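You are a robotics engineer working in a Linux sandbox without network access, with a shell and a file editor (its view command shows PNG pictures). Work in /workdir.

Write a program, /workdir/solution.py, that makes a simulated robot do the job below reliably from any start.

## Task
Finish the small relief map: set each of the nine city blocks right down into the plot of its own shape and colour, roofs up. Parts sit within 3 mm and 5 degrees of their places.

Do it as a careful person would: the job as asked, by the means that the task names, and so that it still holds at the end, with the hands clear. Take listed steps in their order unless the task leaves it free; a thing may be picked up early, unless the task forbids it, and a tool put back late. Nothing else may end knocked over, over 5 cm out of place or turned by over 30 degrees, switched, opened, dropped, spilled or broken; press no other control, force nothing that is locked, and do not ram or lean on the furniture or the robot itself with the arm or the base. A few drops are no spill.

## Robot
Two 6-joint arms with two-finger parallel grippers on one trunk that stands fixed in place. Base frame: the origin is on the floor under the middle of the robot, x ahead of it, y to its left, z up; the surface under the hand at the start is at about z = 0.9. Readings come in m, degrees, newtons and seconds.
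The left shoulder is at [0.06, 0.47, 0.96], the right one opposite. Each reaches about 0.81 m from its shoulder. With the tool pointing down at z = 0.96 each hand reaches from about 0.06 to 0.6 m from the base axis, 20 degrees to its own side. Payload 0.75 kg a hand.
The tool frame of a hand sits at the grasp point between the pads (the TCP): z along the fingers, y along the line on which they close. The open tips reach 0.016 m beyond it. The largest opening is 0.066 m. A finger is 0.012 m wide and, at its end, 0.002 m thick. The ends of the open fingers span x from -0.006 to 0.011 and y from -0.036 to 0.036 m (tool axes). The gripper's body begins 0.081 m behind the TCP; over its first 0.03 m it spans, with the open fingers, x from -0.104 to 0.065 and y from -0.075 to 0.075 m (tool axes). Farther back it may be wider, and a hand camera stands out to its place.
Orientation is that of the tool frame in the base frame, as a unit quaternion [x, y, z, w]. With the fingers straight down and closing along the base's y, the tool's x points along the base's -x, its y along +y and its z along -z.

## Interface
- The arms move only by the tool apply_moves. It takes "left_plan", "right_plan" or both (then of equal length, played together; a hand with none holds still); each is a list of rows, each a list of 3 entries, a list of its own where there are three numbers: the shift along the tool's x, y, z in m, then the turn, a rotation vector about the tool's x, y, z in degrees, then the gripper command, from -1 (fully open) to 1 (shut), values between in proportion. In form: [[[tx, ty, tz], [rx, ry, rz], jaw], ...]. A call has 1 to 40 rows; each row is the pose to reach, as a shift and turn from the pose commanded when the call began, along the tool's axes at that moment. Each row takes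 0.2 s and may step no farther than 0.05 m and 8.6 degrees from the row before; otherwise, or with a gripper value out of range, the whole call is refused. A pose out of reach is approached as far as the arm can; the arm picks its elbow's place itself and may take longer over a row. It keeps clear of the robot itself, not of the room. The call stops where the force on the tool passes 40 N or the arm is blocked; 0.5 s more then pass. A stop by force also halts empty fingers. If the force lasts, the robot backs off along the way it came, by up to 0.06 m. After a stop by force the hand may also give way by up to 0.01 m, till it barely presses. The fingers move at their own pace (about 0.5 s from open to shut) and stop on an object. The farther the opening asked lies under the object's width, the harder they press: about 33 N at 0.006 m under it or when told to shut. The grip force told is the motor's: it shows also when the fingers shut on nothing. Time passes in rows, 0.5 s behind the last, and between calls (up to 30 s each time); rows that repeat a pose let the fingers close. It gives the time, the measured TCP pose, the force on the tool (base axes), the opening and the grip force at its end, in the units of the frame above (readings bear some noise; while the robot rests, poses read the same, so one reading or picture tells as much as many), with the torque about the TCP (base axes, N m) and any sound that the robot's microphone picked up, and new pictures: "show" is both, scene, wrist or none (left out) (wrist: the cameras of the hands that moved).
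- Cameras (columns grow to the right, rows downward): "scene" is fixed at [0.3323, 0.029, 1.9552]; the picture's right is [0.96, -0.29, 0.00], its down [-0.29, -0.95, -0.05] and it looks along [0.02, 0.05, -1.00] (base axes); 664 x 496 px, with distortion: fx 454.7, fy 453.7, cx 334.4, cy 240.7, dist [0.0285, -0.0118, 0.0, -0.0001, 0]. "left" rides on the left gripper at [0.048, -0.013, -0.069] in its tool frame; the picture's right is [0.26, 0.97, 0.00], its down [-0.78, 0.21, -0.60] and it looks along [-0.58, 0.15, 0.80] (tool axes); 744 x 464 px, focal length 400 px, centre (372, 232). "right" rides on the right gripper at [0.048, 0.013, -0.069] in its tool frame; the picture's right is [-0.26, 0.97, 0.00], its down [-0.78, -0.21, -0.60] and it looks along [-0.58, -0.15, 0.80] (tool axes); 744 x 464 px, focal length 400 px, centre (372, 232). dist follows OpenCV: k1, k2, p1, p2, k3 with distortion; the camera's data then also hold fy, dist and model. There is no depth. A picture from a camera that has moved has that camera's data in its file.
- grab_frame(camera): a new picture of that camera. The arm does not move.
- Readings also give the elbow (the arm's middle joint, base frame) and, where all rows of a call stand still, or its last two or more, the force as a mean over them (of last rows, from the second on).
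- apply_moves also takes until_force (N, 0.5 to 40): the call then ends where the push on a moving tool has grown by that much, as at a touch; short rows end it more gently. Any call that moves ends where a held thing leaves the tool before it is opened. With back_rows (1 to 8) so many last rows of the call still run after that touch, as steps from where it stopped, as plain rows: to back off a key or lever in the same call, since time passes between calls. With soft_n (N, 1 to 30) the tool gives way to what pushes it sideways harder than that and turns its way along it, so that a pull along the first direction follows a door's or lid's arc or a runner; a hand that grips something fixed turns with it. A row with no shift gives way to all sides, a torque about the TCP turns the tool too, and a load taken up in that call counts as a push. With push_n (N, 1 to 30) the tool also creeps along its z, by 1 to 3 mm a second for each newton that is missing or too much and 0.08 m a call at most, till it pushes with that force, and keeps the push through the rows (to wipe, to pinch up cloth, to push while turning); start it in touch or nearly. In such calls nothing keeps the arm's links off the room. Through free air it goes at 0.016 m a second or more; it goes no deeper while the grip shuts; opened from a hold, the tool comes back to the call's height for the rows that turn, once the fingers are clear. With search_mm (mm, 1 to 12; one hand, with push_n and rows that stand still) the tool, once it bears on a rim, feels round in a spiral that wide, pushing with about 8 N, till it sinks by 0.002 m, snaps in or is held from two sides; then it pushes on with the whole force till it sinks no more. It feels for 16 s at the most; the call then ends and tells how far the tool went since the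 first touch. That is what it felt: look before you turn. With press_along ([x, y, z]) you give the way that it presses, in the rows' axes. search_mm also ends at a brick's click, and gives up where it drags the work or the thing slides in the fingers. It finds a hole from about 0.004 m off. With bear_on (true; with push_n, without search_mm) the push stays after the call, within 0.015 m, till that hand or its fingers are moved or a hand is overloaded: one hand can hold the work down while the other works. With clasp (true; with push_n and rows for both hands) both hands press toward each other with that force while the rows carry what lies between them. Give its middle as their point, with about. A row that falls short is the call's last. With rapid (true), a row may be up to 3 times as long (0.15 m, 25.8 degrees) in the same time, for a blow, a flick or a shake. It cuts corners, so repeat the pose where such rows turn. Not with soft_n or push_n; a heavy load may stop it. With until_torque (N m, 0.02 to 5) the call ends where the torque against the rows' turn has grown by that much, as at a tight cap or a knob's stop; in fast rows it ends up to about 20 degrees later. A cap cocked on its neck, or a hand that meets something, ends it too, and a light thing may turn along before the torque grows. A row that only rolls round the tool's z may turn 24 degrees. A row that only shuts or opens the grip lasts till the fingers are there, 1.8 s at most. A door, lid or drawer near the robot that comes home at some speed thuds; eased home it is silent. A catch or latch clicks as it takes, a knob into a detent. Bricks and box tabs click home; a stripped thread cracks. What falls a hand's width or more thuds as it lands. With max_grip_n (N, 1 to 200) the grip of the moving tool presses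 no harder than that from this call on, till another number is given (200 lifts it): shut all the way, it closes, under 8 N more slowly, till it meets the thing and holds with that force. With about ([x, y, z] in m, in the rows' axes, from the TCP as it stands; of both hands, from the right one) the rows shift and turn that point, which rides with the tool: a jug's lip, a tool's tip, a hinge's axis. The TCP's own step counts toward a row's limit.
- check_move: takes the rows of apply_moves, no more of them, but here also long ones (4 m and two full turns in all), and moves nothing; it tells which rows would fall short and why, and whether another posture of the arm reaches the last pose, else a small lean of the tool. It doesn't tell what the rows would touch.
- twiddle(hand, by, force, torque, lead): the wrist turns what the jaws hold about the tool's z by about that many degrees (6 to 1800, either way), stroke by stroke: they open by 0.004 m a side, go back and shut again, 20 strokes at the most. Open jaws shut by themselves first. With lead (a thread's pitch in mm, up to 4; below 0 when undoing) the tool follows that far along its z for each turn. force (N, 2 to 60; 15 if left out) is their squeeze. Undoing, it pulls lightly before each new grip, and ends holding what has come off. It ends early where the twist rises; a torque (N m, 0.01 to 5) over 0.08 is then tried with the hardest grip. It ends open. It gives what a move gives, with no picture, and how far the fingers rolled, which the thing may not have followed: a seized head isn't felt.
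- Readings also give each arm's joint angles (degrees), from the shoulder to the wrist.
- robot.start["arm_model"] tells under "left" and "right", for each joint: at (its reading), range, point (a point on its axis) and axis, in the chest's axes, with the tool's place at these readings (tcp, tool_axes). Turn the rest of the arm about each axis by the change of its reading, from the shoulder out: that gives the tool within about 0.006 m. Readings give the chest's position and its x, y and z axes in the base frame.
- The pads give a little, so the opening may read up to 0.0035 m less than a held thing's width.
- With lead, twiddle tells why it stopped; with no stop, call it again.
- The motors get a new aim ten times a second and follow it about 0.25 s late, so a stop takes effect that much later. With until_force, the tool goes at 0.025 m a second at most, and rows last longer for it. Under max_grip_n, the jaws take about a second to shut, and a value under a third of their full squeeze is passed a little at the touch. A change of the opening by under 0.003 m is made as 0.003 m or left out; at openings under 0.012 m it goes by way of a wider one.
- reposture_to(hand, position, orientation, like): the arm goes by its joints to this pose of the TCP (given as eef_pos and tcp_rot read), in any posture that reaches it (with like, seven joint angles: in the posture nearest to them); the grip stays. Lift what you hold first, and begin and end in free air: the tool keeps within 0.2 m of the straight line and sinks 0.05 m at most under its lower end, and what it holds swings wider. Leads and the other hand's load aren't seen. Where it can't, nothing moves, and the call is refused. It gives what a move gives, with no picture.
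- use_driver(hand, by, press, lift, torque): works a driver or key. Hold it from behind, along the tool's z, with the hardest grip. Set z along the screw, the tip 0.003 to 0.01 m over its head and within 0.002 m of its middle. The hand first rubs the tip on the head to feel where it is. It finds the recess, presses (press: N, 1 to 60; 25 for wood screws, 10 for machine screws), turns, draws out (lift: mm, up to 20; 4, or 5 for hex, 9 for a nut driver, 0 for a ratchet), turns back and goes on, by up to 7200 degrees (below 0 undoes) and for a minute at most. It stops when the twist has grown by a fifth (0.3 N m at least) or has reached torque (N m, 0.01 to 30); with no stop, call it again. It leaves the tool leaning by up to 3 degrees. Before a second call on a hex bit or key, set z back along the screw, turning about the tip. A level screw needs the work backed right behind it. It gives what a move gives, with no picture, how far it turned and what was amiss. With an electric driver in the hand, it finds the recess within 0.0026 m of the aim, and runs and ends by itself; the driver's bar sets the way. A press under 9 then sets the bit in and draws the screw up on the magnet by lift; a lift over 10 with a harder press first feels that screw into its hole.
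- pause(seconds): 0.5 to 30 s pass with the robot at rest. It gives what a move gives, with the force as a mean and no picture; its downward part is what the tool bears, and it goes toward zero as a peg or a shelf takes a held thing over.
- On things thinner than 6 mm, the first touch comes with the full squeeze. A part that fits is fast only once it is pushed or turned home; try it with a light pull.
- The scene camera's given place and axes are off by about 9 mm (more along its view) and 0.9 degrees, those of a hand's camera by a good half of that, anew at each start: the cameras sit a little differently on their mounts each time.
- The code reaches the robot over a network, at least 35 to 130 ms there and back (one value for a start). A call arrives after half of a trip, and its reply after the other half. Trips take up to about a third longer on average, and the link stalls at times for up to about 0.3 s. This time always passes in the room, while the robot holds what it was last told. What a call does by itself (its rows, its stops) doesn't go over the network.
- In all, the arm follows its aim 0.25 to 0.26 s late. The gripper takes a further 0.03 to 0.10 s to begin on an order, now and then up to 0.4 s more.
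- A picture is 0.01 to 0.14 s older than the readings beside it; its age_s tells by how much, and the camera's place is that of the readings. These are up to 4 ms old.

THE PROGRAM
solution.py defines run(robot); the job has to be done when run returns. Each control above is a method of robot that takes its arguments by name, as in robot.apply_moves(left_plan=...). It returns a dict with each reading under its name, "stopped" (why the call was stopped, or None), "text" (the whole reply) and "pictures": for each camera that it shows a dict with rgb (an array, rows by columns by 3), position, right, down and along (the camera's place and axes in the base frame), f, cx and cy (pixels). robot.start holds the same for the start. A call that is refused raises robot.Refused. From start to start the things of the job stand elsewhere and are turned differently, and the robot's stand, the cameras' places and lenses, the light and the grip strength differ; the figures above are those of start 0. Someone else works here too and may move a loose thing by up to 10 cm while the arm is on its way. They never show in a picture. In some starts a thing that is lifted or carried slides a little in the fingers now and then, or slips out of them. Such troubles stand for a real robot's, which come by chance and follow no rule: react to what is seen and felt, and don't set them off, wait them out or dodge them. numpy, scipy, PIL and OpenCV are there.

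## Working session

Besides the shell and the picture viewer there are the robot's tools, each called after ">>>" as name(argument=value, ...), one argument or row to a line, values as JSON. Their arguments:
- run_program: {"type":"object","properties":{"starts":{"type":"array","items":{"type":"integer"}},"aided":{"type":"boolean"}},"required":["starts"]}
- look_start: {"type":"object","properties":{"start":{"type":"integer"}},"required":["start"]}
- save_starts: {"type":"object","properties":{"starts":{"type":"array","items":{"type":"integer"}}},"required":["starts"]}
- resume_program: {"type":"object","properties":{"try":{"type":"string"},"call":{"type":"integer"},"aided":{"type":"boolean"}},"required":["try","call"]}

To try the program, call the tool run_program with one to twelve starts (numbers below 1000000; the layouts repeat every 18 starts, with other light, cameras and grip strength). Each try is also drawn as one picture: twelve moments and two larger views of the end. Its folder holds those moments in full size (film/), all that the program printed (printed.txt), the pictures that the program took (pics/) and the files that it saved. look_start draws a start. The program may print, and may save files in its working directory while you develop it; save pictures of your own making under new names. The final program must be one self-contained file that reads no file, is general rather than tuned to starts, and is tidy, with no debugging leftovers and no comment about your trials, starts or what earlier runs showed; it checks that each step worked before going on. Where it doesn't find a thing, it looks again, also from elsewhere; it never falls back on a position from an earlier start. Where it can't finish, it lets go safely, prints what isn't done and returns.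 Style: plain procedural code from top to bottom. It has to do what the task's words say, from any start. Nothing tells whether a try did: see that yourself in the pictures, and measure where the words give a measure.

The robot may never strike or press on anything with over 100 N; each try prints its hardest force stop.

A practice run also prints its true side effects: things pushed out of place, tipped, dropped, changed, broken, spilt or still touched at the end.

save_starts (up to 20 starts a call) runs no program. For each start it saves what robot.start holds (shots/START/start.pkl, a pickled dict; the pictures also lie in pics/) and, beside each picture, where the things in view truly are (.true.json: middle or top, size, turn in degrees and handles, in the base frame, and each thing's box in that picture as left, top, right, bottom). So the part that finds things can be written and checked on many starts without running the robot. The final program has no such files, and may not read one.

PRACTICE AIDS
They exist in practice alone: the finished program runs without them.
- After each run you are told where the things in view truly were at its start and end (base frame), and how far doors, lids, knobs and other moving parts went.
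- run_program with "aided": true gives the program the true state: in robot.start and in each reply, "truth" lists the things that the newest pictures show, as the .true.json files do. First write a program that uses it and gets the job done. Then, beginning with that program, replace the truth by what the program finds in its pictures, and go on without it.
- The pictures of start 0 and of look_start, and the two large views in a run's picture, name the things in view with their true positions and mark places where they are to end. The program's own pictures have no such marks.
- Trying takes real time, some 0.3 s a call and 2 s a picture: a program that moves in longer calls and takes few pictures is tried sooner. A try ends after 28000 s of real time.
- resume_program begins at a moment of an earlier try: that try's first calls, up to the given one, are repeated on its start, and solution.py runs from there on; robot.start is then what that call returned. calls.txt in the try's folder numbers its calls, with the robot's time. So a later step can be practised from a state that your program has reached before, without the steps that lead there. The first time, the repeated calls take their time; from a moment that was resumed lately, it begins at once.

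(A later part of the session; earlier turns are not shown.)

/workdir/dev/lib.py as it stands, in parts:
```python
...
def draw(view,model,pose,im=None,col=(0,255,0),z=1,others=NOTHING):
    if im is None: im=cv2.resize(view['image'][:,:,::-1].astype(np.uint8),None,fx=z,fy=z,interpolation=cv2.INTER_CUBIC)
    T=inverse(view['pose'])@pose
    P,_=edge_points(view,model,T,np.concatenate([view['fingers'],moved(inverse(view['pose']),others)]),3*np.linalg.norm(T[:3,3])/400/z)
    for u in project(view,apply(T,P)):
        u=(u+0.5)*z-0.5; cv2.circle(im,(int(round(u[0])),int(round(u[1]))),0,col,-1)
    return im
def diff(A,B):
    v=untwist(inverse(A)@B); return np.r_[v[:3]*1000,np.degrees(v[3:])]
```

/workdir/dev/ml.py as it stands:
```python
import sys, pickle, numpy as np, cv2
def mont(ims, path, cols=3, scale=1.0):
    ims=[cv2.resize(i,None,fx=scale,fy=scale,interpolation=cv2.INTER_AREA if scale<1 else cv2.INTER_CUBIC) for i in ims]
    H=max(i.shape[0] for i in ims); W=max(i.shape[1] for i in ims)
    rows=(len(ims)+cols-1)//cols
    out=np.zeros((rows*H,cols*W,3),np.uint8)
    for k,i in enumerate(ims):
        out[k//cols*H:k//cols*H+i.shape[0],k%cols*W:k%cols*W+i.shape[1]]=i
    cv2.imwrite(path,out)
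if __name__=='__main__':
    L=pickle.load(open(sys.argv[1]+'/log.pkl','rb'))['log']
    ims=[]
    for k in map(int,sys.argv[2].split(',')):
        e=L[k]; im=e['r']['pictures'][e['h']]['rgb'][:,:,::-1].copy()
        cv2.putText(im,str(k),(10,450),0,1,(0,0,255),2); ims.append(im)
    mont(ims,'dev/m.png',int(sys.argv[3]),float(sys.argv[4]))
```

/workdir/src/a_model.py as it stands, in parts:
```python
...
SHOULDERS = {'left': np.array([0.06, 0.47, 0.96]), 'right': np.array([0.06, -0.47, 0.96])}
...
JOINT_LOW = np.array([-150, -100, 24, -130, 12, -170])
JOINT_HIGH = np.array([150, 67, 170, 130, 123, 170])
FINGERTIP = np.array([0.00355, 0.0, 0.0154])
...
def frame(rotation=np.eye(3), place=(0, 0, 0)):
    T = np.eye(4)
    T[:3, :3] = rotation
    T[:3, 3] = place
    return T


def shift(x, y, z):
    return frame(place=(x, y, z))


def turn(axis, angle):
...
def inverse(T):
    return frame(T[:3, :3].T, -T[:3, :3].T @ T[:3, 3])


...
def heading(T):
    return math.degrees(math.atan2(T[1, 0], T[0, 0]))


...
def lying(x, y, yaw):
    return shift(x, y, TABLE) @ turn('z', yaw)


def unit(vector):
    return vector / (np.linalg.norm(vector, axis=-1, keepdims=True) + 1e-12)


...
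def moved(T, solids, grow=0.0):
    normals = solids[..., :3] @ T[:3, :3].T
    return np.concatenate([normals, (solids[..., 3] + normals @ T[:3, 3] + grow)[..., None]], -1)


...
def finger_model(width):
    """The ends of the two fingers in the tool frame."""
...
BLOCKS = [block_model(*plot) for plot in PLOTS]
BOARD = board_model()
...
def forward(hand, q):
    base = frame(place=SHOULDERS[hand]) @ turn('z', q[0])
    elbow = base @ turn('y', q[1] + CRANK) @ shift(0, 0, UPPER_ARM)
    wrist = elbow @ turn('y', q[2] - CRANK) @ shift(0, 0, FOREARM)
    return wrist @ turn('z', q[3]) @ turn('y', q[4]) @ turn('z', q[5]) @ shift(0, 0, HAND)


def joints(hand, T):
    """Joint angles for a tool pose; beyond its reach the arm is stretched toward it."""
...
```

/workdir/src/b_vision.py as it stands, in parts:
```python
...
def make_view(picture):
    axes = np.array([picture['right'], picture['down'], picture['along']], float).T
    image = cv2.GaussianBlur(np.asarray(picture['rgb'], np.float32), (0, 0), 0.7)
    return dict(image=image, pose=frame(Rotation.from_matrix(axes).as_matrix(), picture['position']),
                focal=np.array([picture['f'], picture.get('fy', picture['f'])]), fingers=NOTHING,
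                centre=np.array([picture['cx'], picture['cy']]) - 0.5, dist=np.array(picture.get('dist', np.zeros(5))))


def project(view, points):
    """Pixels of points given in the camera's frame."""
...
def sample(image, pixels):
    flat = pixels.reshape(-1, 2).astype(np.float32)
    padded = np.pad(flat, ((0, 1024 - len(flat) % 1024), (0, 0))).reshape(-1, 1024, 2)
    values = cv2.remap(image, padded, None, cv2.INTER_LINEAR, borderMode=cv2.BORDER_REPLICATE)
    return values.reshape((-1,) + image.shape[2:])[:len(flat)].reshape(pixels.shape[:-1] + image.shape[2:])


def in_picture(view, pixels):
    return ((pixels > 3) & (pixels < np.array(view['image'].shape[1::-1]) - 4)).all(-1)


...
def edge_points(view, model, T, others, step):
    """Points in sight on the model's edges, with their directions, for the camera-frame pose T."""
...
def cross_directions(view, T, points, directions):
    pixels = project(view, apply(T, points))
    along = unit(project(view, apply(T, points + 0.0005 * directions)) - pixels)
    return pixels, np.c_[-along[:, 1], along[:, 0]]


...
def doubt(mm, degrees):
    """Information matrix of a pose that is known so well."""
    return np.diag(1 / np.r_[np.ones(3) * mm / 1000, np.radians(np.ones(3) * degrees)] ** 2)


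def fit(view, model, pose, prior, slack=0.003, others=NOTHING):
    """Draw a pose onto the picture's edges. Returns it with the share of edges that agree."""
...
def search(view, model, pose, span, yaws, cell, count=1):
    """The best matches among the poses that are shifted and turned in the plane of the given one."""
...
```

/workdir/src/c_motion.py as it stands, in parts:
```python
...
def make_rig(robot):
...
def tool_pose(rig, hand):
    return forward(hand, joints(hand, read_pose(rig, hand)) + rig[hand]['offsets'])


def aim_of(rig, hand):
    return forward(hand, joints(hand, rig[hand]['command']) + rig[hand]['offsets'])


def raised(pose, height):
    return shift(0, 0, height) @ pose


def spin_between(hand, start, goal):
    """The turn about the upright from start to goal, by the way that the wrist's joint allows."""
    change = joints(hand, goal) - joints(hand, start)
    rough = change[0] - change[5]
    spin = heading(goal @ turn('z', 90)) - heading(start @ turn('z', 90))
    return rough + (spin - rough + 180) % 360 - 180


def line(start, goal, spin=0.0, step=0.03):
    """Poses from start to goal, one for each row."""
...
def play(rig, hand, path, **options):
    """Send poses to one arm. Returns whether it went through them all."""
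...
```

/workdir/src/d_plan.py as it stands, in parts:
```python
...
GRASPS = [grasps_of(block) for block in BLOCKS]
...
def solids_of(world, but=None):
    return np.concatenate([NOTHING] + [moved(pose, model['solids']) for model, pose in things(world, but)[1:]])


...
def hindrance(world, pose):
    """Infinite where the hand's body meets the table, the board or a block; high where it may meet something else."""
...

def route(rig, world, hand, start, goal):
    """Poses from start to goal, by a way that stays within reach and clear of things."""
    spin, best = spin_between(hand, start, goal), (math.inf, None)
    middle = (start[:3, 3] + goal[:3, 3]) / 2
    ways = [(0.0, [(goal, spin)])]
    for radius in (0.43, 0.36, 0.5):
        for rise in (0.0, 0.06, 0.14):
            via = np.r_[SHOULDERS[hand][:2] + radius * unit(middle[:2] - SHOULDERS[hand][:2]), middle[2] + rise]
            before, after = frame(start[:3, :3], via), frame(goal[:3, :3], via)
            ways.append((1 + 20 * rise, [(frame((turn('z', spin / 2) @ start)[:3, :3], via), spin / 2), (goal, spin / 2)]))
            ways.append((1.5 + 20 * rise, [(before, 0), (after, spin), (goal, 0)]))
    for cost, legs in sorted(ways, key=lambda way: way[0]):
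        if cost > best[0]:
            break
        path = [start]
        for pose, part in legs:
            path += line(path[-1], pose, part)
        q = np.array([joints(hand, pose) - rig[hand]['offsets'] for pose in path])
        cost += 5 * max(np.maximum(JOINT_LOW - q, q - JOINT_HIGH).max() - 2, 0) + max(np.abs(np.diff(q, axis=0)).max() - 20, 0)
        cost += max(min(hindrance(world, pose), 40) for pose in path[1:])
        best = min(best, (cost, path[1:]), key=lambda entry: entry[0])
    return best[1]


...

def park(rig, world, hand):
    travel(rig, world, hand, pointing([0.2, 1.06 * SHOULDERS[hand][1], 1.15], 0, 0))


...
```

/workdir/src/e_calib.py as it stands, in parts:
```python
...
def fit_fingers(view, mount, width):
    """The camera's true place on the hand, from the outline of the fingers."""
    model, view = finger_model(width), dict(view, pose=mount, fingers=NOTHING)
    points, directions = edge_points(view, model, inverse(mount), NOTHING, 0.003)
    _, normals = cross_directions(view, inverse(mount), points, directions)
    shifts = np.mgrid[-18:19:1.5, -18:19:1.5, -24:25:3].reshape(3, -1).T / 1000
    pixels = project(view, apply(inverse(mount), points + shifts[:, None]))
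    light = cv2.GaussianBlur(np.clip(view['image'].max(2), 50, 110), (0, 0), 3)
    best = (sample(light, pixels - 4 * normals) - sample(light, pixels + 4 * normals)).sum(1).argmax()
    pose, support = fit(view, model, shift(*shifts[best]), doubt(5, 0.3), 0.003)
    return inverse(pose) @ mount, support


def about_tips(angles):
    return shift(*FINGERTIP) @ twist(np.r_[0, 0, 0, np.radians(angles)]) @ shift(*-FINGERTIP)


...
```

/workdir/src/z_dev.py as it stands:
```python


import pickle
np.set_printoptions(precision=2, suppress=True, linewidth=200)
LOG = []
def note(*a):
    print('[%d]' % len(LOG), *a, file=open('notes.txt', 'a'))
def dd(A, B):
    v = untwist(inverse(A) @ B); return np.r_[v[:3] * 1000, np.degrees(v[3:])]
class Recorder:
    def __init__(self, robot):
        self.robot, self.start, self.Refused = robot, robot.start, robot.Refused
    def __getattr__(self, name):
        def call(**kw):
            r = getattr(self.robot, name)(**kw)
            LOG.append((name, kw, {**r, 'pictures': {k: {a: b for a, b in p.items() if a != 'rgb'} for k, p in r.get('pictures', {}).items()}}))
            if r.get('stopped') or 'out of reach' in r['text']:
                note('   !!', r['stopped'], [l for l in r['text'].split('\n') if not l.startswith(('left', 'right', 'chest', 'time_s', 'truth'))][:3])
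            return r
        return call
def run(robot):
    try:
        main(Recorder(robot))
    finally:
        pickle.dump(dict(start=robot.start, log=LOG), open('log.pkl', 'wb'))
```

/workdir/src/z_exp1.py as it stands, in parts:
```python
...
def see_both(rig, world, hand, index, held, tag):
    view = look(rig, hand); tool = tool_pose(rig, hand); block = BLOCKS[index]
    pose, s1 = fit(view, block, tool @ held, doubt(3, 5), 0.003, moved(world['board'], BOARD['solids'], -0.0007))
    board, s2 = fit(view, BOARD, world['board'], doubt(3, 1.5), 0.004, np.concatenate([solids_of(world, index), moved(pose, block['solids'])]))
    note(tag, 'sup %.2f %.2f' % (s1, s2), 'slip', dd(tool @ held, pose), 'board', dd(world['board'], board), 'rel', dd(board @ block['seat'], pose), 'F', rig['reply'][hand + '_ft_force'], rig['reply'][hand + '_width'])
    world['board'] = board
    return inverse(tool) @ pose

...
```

```bash
cd /workdir; cat >> dev/lib.py <<'E'
def load(run):
    D=pickle.load(open(f'/workdir/runs/{run}/log.pkl','rb')); D['run']=run; return D
def reply(D,n):
    r=dict(D['log'][n-1][2]); r['pictures']={k:dict(p,rgb=cv2.imread(f"/workdir/runs/{D['run']}/pics/{n:03d}_{k}.png")[:,:,::-1]) for k,p in r['pictures'].items()}
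    return r
def show(D,ns,cols=3,scale=0.7,path='/workdir/dev/m.png'):
    ims=[]
    for n in ns:
        for k,p in reply(D,n)['pictures'].items():
            im=p['rgb'][:,:,::-1].copy(); cv2.putText(im,str(n),(10,450),0,1,(0,0,255),2); ims.append(im)
    mont(ims,path,cols,scale)
E
cat > dev/t.py <<'E'
exec(open('/workdir/dev/lib.py').read())
D=load('007_start7')
for n in (6,18,20,41): print(n,[l for l in D['log'][n-1][2]['text'].split('\n') if 'reach' in l or 'joint an' in l or 'went' in l],len(list(D['log'][n-1][1].values())[0]))
print(D['log'][40][2].keys())
show(D,[35,40,42,45,68,76,81,93,131,161,171,177])
E
python dev/t.py
```

```text
6 ['left_joint angles: [68.7, 21.3, 0.0, 66.1, -12.2, 125.3, -21.0]', 'left hand out of reach, approached as far as the arm can: row 29 (row 29: joint 5 at its end (1 is at the shoulder); short by 0.002 m and 7.0 degrees)', 'right_joint angles: [-14.2, -37.4, 0.0, 105.3, 1.5, 112.3, -13.4]'] 40
18 ['left_joint angles: [-13.3, -37.4, 0.0, 105.6, 1.0, 112.3, -12.5]', 'right_joint angles: [57.4, 21.2, 0.0, 65.7, -13.5, 125.4, -24.2]', 'right hand out of reach, approached as far as the arm can: row 14 (row 14: joint 5 at its end (1 is at the shoulder); short by 0.001 m and 7.0 degrees)'] 40
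20 ['left_joint angles: [-13.3, -37.4, 0.0, 105.6, 1.0, 112.3, -12.5]', 'right_joint angles: [56.5, 21.3, 0.0, 65.6, -11.9, 125.5, -21.4]', 'right hand out of reach, approached as far as the arm can: row 2 (row 2: joint 5 at its end (1 is at the shoulder); short by 0.002 m and 3.0 degrees)'] 21
41 ['left_joint angles: [-13.4, -37.4, 0.0, 105.5, 1.0, 112.2, -12.7]', 'right_joint angles: [52.7, 14.6, 0.0, 95.3, 13.0, 60.8, 134.5]', 'the right tool went since the first touch: [-0.0037, -0.0034, 0.0003]'] 3
dict_keys(['stopped', 'text', 'time_s', 'left_eef_pos', 'left_tcp_rot', 'left_ft_force', 'left_mean force', 'left_torque', 'left_width', 'left_finger_force', 'left_joint angles', 'left_elbow', 'right_eef_pos', 'right_tcp_rot', 'right_ft_force', 'right_mean force', 'right_torque', 'right_width', 'right_finger_force', 'right_joint angles', 'right_elbow', "right joints allow a turn about the tool's z of", 'the right tool went since the first touch', 'chest position', 'chest axes', 'truth', 'pictures'])[ WARN:0@0.200] global loadsave.cpp:275 findDecoder imread_('/workdir/runs/007_start7/pics/035_right.png'): can't open/read file: check file path/integrity
Traceback (most recent call last):
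  File "/workdir/dev/t.py", line 5, in <module>
    show(D,[35,40,42,45,68,76,81,93,131,161,171,177])
    ~~~~^^^^^^^^^^^^^^^^^^^^^^^^^^^^^^^^^^^^^^^^^^^^^
  File "<string>", line 32, in show
  File "<string>", line 27, in reply
TypeError: 'NoneType' object is not subscriptable
```

View /workdir/dev/m.png

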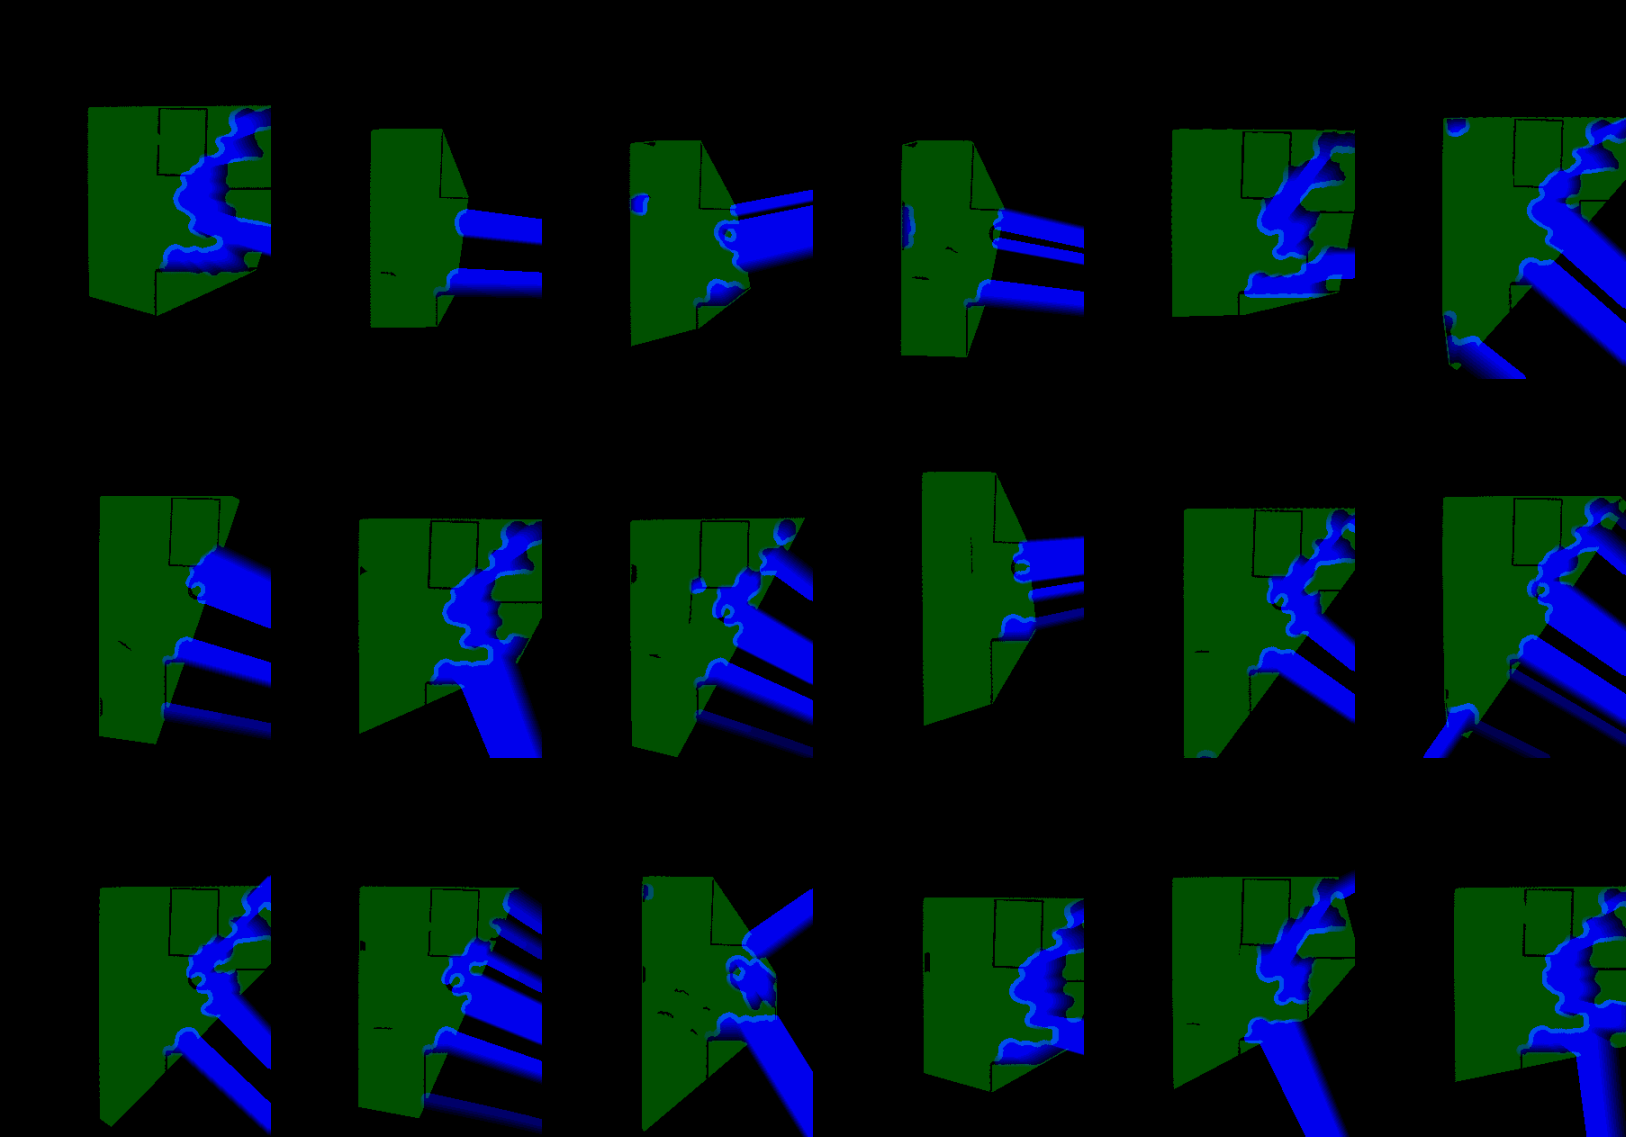

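```bash
cd /workdir; ls runs/007_start7/pics | grep png | tr '\n' ' ' | cut -c1-700; echo; python - <<'E'
import pickle
D=pickle.load(open('runs/007_start7/log.pkl','rb'))
print([i+1 for i,e in enumerate(D['log']) if e[2]['pictures']])
E
head -5 runs/007_start7/calls.txt
```

```text
000_left.png 000_right.png 000_scene.png 004_scene.png 007_left.png 010_left.png 012_left.png 015_left.png 019_left.png 025_right.png 027_right.png 030_right.png 033_right.png 036_right.png 040_right.png 043_right.png 048_right.png 051_right.png 054_right.png 057_right.png 060_right.png 063_right.png 074_right.png 078_right.png 081_right.png 086_right.png 089_right.png 095_right.png 097_right.png 101_right.png 103_right.png 108_right.png 112_right.png 114_right.png 121_right.png 124_right.png 127_right.png 129_right.png 134_right.png 138_right.png 141_right.png 146_right.png 151_right.png 157_right.png 159_right.png 162_right.png 165_right.png 171_right.png 175_right.png 178_right.png 187_ri

[3, 5, 7, 9, 11, 14, 17, 19, 21, 23, 25, 28, 31, 35, 37, 40, 42, 45, 47, 57, 61, 63, 68, 71, 76, 78, 81, 83, 87, 91, 93, 99, 101, 104, 106, 110, 114, 116, 121, 126, 131, 133, 136, 138, 144, 148, 150, 159, 161, 164, 166, 171, 175, 177, 181, 186, 189, 191, 194]
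1 3.6 s apply_moves
2 7.5 s apply_moves
3 7.6 s grab_frame
4 17.4 s apply_moves
5 18.1 s apply_moves
```

```bash
cd /workdir; python - <<'E'
s=open('dev/lib.py').read()
s=s.replace("D['run']=run; return D","D['run']=run\n    D['pic']=dict(zip([i+1 for i,e in enumerate(D['log']) if e[2]['pictures']],sorted({int(f.split('/')[-1].split('_')[0]) for f in glob.glob(f'/workdir/runs/{run}/pics/*.png')})[1:])); return D")
s=s.replace("pics/{n:03d}_{k}","pics/{D['pic'][n]:03d}_{k}")
open('dev/lib.py','w').write(s)
E
cat > dev/t.py <<'E'
exec(open('/workdir/dev/lib.py').read())
D=load('007_start7')
show(D,[35,40,42,45,68,76,81,93,131,161,171,177])
E
python dev/t.py
```

```text
(no output)
```

View /workdir/dev/m.png

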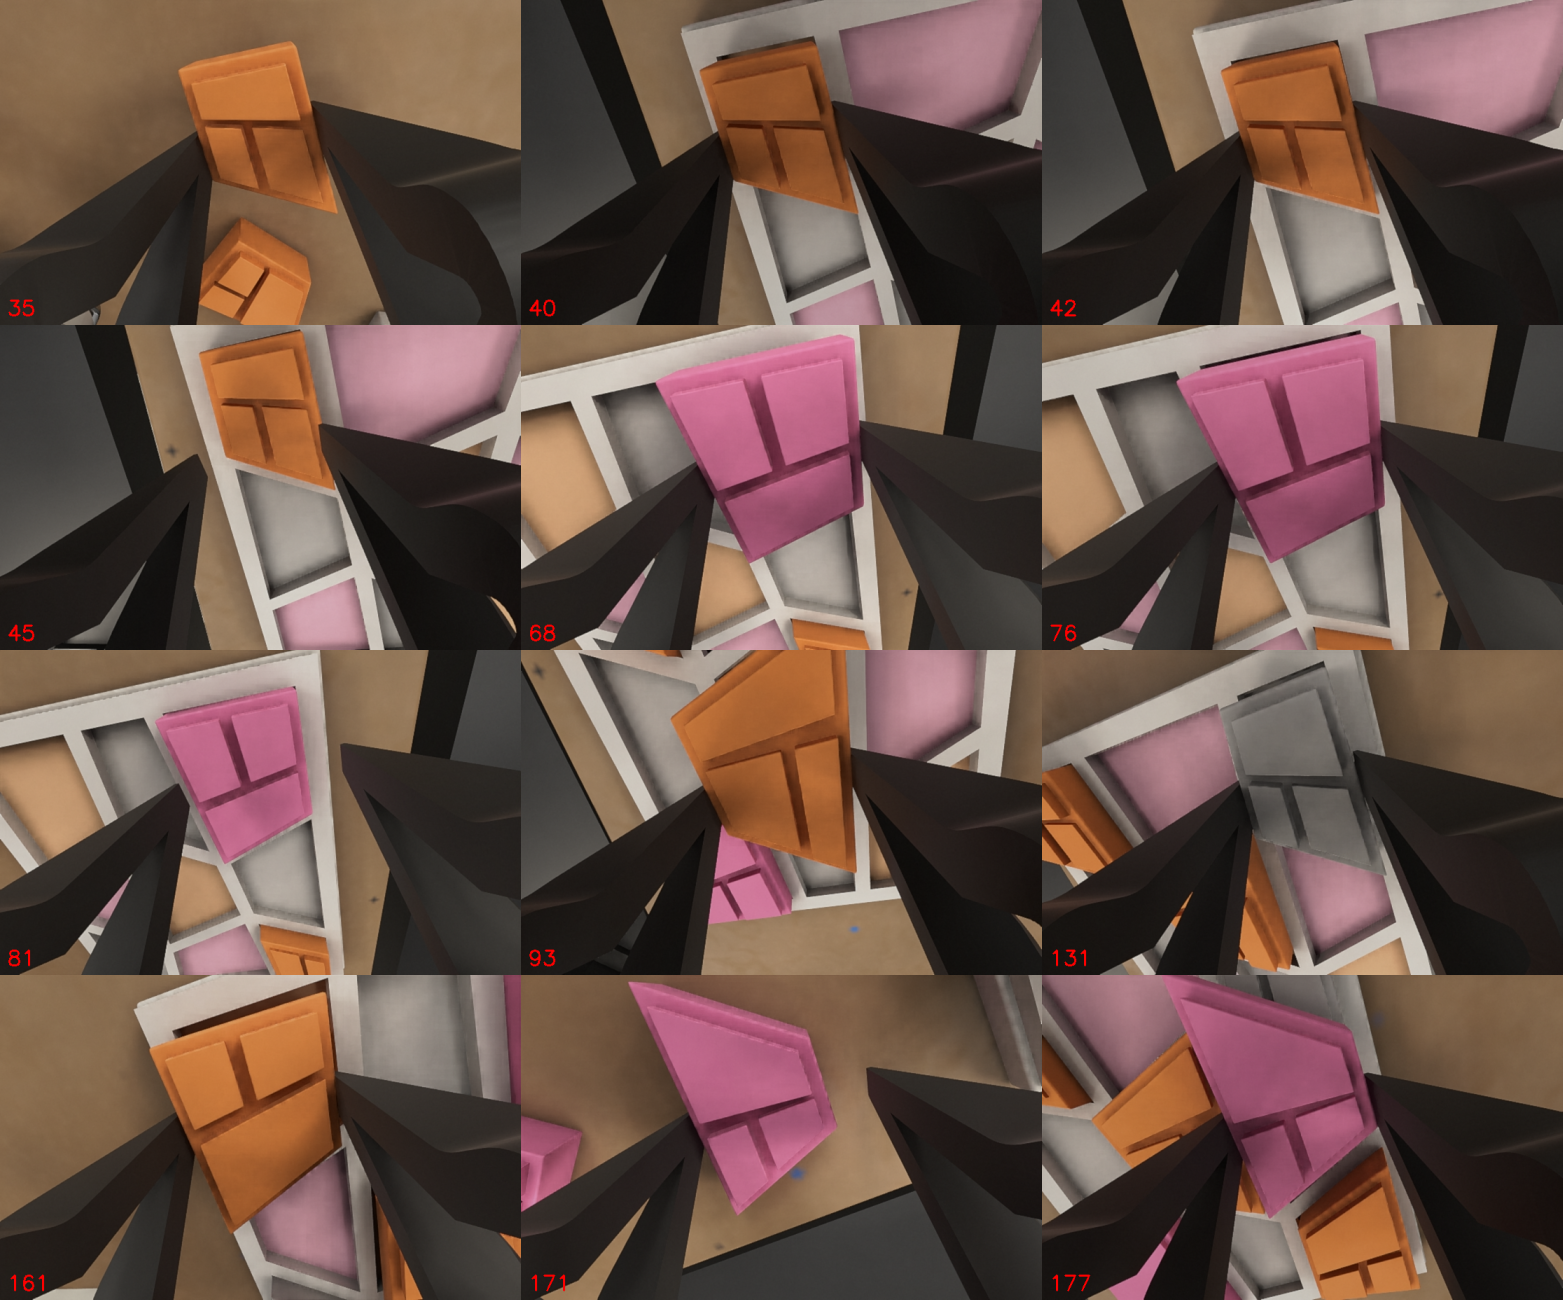

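```bash
cd /workdir
cat >> src/b_vision.py <<'E'


def scan(view, model, pose, moves, gap):
    """The given world-frame moves of a pose, ordered by how well the model's edges then match."""
    to_camera = inverse(view['pose'])
    points, directions = edge_points(view, model, to_camera @ pose, view['fingers'], 0.004)
    _, normals = cross_directions(view, to_camera @ pose, points, directions)
    poses = to_camera @ moves @ pose
    pixels = project(view, np.einsum('mij,pj->mpi', poses[:, :3, :3], points) + poses[:, None, :3, 3])
    if model['contrast'] == 'dark':
        image = cv2.GaussianBlur(np.clip(view['image'].max(2), 50, 110), (0, 0), 0.7 * gap)
        scores = sample(image, pixels - gap * normals) - sample(image, pixels + gap * normals)
    else:
        image = cv2.GaussianBlur(view['image'], (0, 0), 0.5 * gap)
        step = np.linalg.norm(sample(image, pixels - gap * normals) - sample(image, pixels + gap * normals), axis=-1)
        scores = step / (step + 25) * in_picture(view, pixels)
    return moves[np.argsort(-scores.sum(1))] @ pose
E
python - <<'E'
s=open('src/e_calib.py').read()
a=s.index("    points, directions = edge_points(view, model, inverse(mount)"); b=s.index("    return inverse(pose) @ mount")
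s=s[:a]+'''    moves = np.array([shift(*way) for way in np.mgrid[-18:19:1.5, -18:19:1.5, -24:25:3].reshape(3, -1).T / 1000])
    pose, support = fit(view, model, scan(view, model, np.eye(4), moves, 4)[0], doubt(5, 0.3))
'''+s[b:]
open('src/e_calib.py','w').write(s)
s=open('src/d_plan.py').read()
a=s.index('def route'); b=s.index('def park')
s=s[:a]+'''def swing(rig, hand, start, goal):
    """Poses from start to goal with the joints turning evenly, but never sagging on the way."""
    q0, q1 = joints(hand, start), joints(hand, goal)
    parts = np.linspace(0, 1, 2 + int(np.abs(q1 - q0).max() / 4.5))[1:]
    poses = [forward(hand, q0 + (q1 - q0) * part) for part in parts]
    return [raised(pose, max(start[2, 3] + (goal[2, 3] - start[2, 3]) * part - pose[2, 3], 0)) for part, pose in zip(parts, poses)]


def route(rig, world, hand, start, goal, level):
    """Poses from start to goal, within reach and clear of things; if level, a held block does not lean on the way."""
    spin, best = spin_between(hand, start, goal), (math.inf, None)
    middle = (start[:3, 3] + goal[:3, 3]) / 2
    ways = [(0.0, [(goal, spin)])]
    for radius in (0.43, 0.36, 0.5):
        for rise in (0.0, 0.06, 0.14):
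            via = np.r_[SHOULDERS[hand][:2] + radius * unit(middle[:2] - SHOULDERS[hand][:2]), middle[2] + rise]
            before, after = frame(start[:3, :3], via), frame(goal[:3, :3], via)
            ways.append((1 + 20 * rise, [(frame((turn('z', spin / 2) @ start)[:3, :3], via), spin / 2), (goal, spin / 2)]))
            ways.append((1.5 + 20 * rise, [(before, 0), (after, spin), (goal, 0)]))
    for cost, legs in sorted(ways, key=lambda way: way[0]):
        if cost > best[0]:
            break
        path = [start]
        for pose, part in legs:
            path += line(path[-1], pose, part) if level else swing(rig, hand, path[-1], pose)
        q = np.array([joints(hand, pose) - rig[hand]['offsets'] for pose in path])
        cost += 20 * max(np.maximum(JOINT_LOW - q, q - JOINT_HIGH).max() - 2, 0) + max(np.abs(np.diff(q, axis=0)).max() - 20, 0)
        cost += max(min(hindrance(world, pose), 40) for pose in path[1:])
        best = min(best, (cost, path[1:]), key=lambda entry: entry[0])
    return best[1]


def travel(rig, world, hand, goal, level=False, height=0.985):
    """Up to the height, across, and down to the goal."""
    start = aim_of(rig, hand)
    first, last = (raised(pose, max(height - pose[2, 3], 0)) for pose in (start, goal))
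    return play(rig, hand, line(start, first) + route(rig, world, hand, first, last, level) + line(last, goal) + [goal])


'''+s[b:]
open('src/d_plan.py','w').write(s)
E
cat > src/f_see.py <<'E'


# ---------------------------------------------------------------- finding things

SLIPS = np.array([shift(*FINGERTIP) @ shift(x, 0, z) @ turn('y', angle) @ shift(*-FINGERTIP)
                  for x in np.arange(-0.02, 0.021, 0.002) for z in np.arange(-0.01, 0.011, 0.002) for angle in range(-24, 25, 4)])


def best_fit(view, model, starts, prior, others, good=0.9):
    """Fit from each start in turn, till one is good."""
    best = (None, -1.0)
    for start in starts:
        best = max(best, fit(view, model, start, prior, others=others), key=lambda entry: entry[1])
        if best[1] > good:
            break
    return best


def see_held(view, world, index, tool, held):
    """The pose of the block in the fingers, even if it has slid."""
    block, streets = BLOCKS[index], moved(world['board'], BOARD['solids'], -0.0007)
    starts = scan(view, block, tool @ held, tool @ SLIPS @ inverse(tool), 5)
    return best_fit(view, block, [tool @ held, *starts[:6]], doubt(3, 5), streets, 0.88)


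def see_board(view, world, others):
    """The board as this picture shows it; the world keeps it lying flat."""
    found = search(view, BOARD, world['board'], 0.02, np.arange(-6, 6.1, 1.5), 0.0015, 2)
    starts = [world['board']] + [pose for _, pose in found]
    board, support = best_fit(view, BOARD, starts, doubt([4, 4, 0.8], [0.3, 0.3, 2]), others, 0.96)
    if support > 0.7:
        world['board'] = shift(*board[:2, 3], world['board'][2, 3]) @ turn('z', heading(board))
    return board, support
E
cat > dev/t.py <<'E'
exec(open('/workdir/dev/lib.py').read())
def note(*a): print(*a)
D=load('007_start7')
class R: pass
rb=R(); rb.start=D['start']; rig=make_rig(rb); h='right'
rig['reply']=r=reply(D,19); M,s=fit_fingers(make_view(r['pictures'][h]),rig[h]['mount'],r[h+'_width']); print(s)
rig[h].update(offsets=np.array([ 1.09,  0.4 , -0.3 , -4.1 ,  0.25, -3.76]),mount=about_tips([-0.26,  0.11, -0.17])@M)
world=dict(board=lying(0.369,-0.149,-86),loose={},seated=set()); ims=[]
for b,ns in ((6,(35,37,40,42)),(8,(61,63,68,71,76,78)),(4,(91,93,99,101)),(0,(114,116,121,126,131,133)),(2,(148,150,159,161)),(1,(175,177,181,186,189,191))):
    held=None
    for n in ns:
        rig['reply']=r=reply(D,n); v=make_view(r['pictures'][h]); tool=tool_pose(rig,h); v['pose']=tool@rig[h]['mount']; v['fingers']=moved(inverse(rig[h]['mount']),finger_model(r[h+'_width'])['solids'],0.001)
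        t0=time.time()
        if held is None:
            P,s=max((see_held(v,world,b,tool,inverse(g['pose'])) for g in GRASPS[b] if g['tilt']==-10),key=lambda e:e[1]); held=inverse(tool)@P; print(b,n,s); continue
        P,s=see_held(v,world,b,tool,held); B0=world['board']; B,s2=see_board(v,world,np.concatenate([solids_of(world),moved(P,BLOCKS[b]['solids'])]))
        print(b,n,'%.2f %.2f'%(s,s2),diff(tool@held,P),diff(B0,B),diff(B@BLOCKS[b]['seat'],P),'%.1f'%(time.time()-t0)); held=inverse(tool)@P
        if n in (42,78,99,133,161,186): ims.append(draw(v,BOARD,B,draw(v,BLOCKS[b],P),(255,0,0),others=moved(P,BLOCKS[b]['solids'])))
    if b in (6,8,0): world['seated'].add(b)
    else: world['loose'][b]=P
mont(ims,'dev/m.png',2,1)
E
python dev/t.py
```

```text
0.574600206184444
6 35 0.4230479553176554
6 37 0.56 0.35 [-1.39  1.99 14.39  0.42 -2.62 -0.66] [-3.02  1.31 -0.11  0.   -0.05 -0.06] [ 0.31  5.2  48.29 -0.07  0.09 -1.27] 0.3
6 40 0.53 0.28 [-0.21  0.11  0.59  0.22 -0.06  0.53] [-1.08  0.32  0.   -0.    0.   -0.06] [-1.81  1.27 22.17  0.19  0.28 -0.06] 0.3
6 42 0.53 0.32 [-0.38 -0.09  0.6  -0.19  0.85 -0.45] [-3.18 -1.27  0.36 -0.04 -0.01  1.4 ] [ 0.62  0.27 12.69  1.11  2.93  0.15] 0.3
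8 61 0.4423354872212472
8 63 0.44 0.21 [10.37  0.66  2.61  2.48 -5.24 -0.29] [ 8.66 -2.56 -0.19 -0.02 -0.03  4.67] [10.53 -9.22 42.84 -3.27  0.73 -1.99] 0.3
8 68 0.49 0.31 [-5.21 -1.64  8.    0.64  3.18 -0.68] [ -7.74 -13.41   0.17  -0.     0.     2.06] [15.8   8.35 33.67 -7.24 -0.03  0.46] 0.3
8 71 0.54 0.31 [ 2.64 -0.01  1.42  1.24 -5.51  0.13] [ 11.1  -13.66   0.01  -0.     0.01   2.61] [-1.45  8.58 27.36 -6.   -5.32  0.33] 0.4
8 76 0.53 0.27 [ 0.13  0.02  0.14  0.13 -0.11 -0.06] [-10.63 -11.67   0.12   0.01   0.02   1.91] [15.56  9.84 26.92 -6.08 -5.69  0.85] 0.4
8 78 0.52 0.26 [ 0.36 -0.02  0.47  0.19 -0.3  -0.08] [-13.56  -9.93   0.23  -0.01  -0.03   1.53] [19.9   7.1  20.38  0.63  0.78  0.79] 0.4
4 91 0.5652770469739343
4 93 0.53 0.20 [-7.84  0.97  1.36  2.68  0.02  0.61] [11.48 -6.12  0.1  -0.05 -0.01  0.9 ] [-7.88  3.61 43.54  0.83  0.6   1.3 ] 0.4
4 99 0.52 0.22 [ 1.7   1.3  -2.9   3.85 -2.64 -0.04] [16.53 -9.19  0.12 -0.03 -0.01  1.33] [-25.67  13.    21.32   5.09  -0.17   0.82] 0.4
4 101 0.54 0.18 [-0.94  0.    3.56 -0.85  0.08 -0.2 ] [ 8.92 10.01  0.07 -0.   -0.01 -1.12] [-25.44  -6.67  20.23   4.59   1.26   5.89] 0.4
0 114 0.5610109954181615
0 116 0.50 0.31 [0.04 0.08 0.27 0.01 0.12 0.07] [-6.44  7.86 -0.71 -0.02 -0.02  2.12] [ 6.02 -4.49 40.75 -1.26 -0.64  0.53] 0.3
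0 121 0.55 0.34 [-0.02 -0.    0.13 -0.04 -0.03  0.15] [-2.36  0.3   0.69  0.07 -0.03  1.78] [-3.31 -1.03 25.93 -6.79  5.35  0.66] 0.3
0 126 0.55 0.34 [-0.01  0.    0.02 -0.    0.    0.04] [-2.27  0.16  0.72  0.08 -0.01  1.7 ] [-3.54 -1.44 22.37 -6.99  5.55  0.35] 0.3
0 131 0.54 0.33 [-1.79 -0.07  2.35 -0.05  1.03 -0.26] [-4.65  3.85  0.64  0.06 -0.    1.57] [ 2.44 -1.76 22.53 -7.15  6.43  0.74] 0.3
0 133 0.50 0.30 [ 3.21  0.53 -0.6   0.12 -7.    0.04] [-3.99 -0.85  0.04 -0.02  0.01  4.04] [ 4.7   5.08 14.63 -1.59 -3.62 -1.87] 0.3
2 148 0.526083759153705
2 150 0.55 0.35 [-0.06  0.32 -0.77  0.07  0.04  0.05] [  5.96 -10.45   0.16   0.02   0.01   1.57] [-1.36 17.07 22.69  3.4  -0.02  1.26] 0.3
2 159 0.53 0.22 [-0.16 -1.08  3.1  -0.17  0.09 -0.1 ] [ 1.78 -9.74  0.1   0.02 -0.    0.09] [-0.29  9.8  15.64  4.2   1.24  2.23] 0.3
2 161 0.53 0.25 [ 0.35  1.04  4.91  5.28 -0.07 -0.36] [ 2.84 -0.7   0.04  0.   -0.    1.93] [-2.81  2.92  9.23 11.08  0.31 -0.23] 0.3
1 175 0.4612441484393272
1 177 0.44 0.31 [ 0.04 -0.39 -0.56 -0.35  1.39 -0.56] [-2.95  0.62 -0.04 -0.01 -0.    1.36] [-20.07  -3.09  28.97  -0.94  15.17  -1.09] 0.3
1 181 0.48 0.19 [ 0.55 -0.74 -0.82  0.16  4.94  0.15] [ 4.62  2.12 -0.   -0.    0.   -1.38] [-18.78   0.6   24.39   7.09  25.53   1.79] 0.3
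1 186 0.52 0.26 [ 0.85  1.09  2.49  0.72 -2.87  1.  ] [ 0.24 -0.54  0.01  0.    0.    0.76] [-11.29   4.34  24.14   9.35  21.71  -1.6 ] 0.4
1 189 0.54 0.39 [-0.06  0.04  0.07  0.    0.07  0.  ] [ 0.98 -1.47 -0.02 -0.    0.01  1.55] [-4.26  2.19 22.14 10.15 21.4  -1.98] 0.3
1 191 0.50 0.34 [ 0.5  -0.18 -0.37 -0.02 -0.6   0.14] [-3.8   7.21 -0.05  0.01  0.    3.85] [-1.08 -0.54 19.06  7.54 13.9  -2.56] 0.3
```

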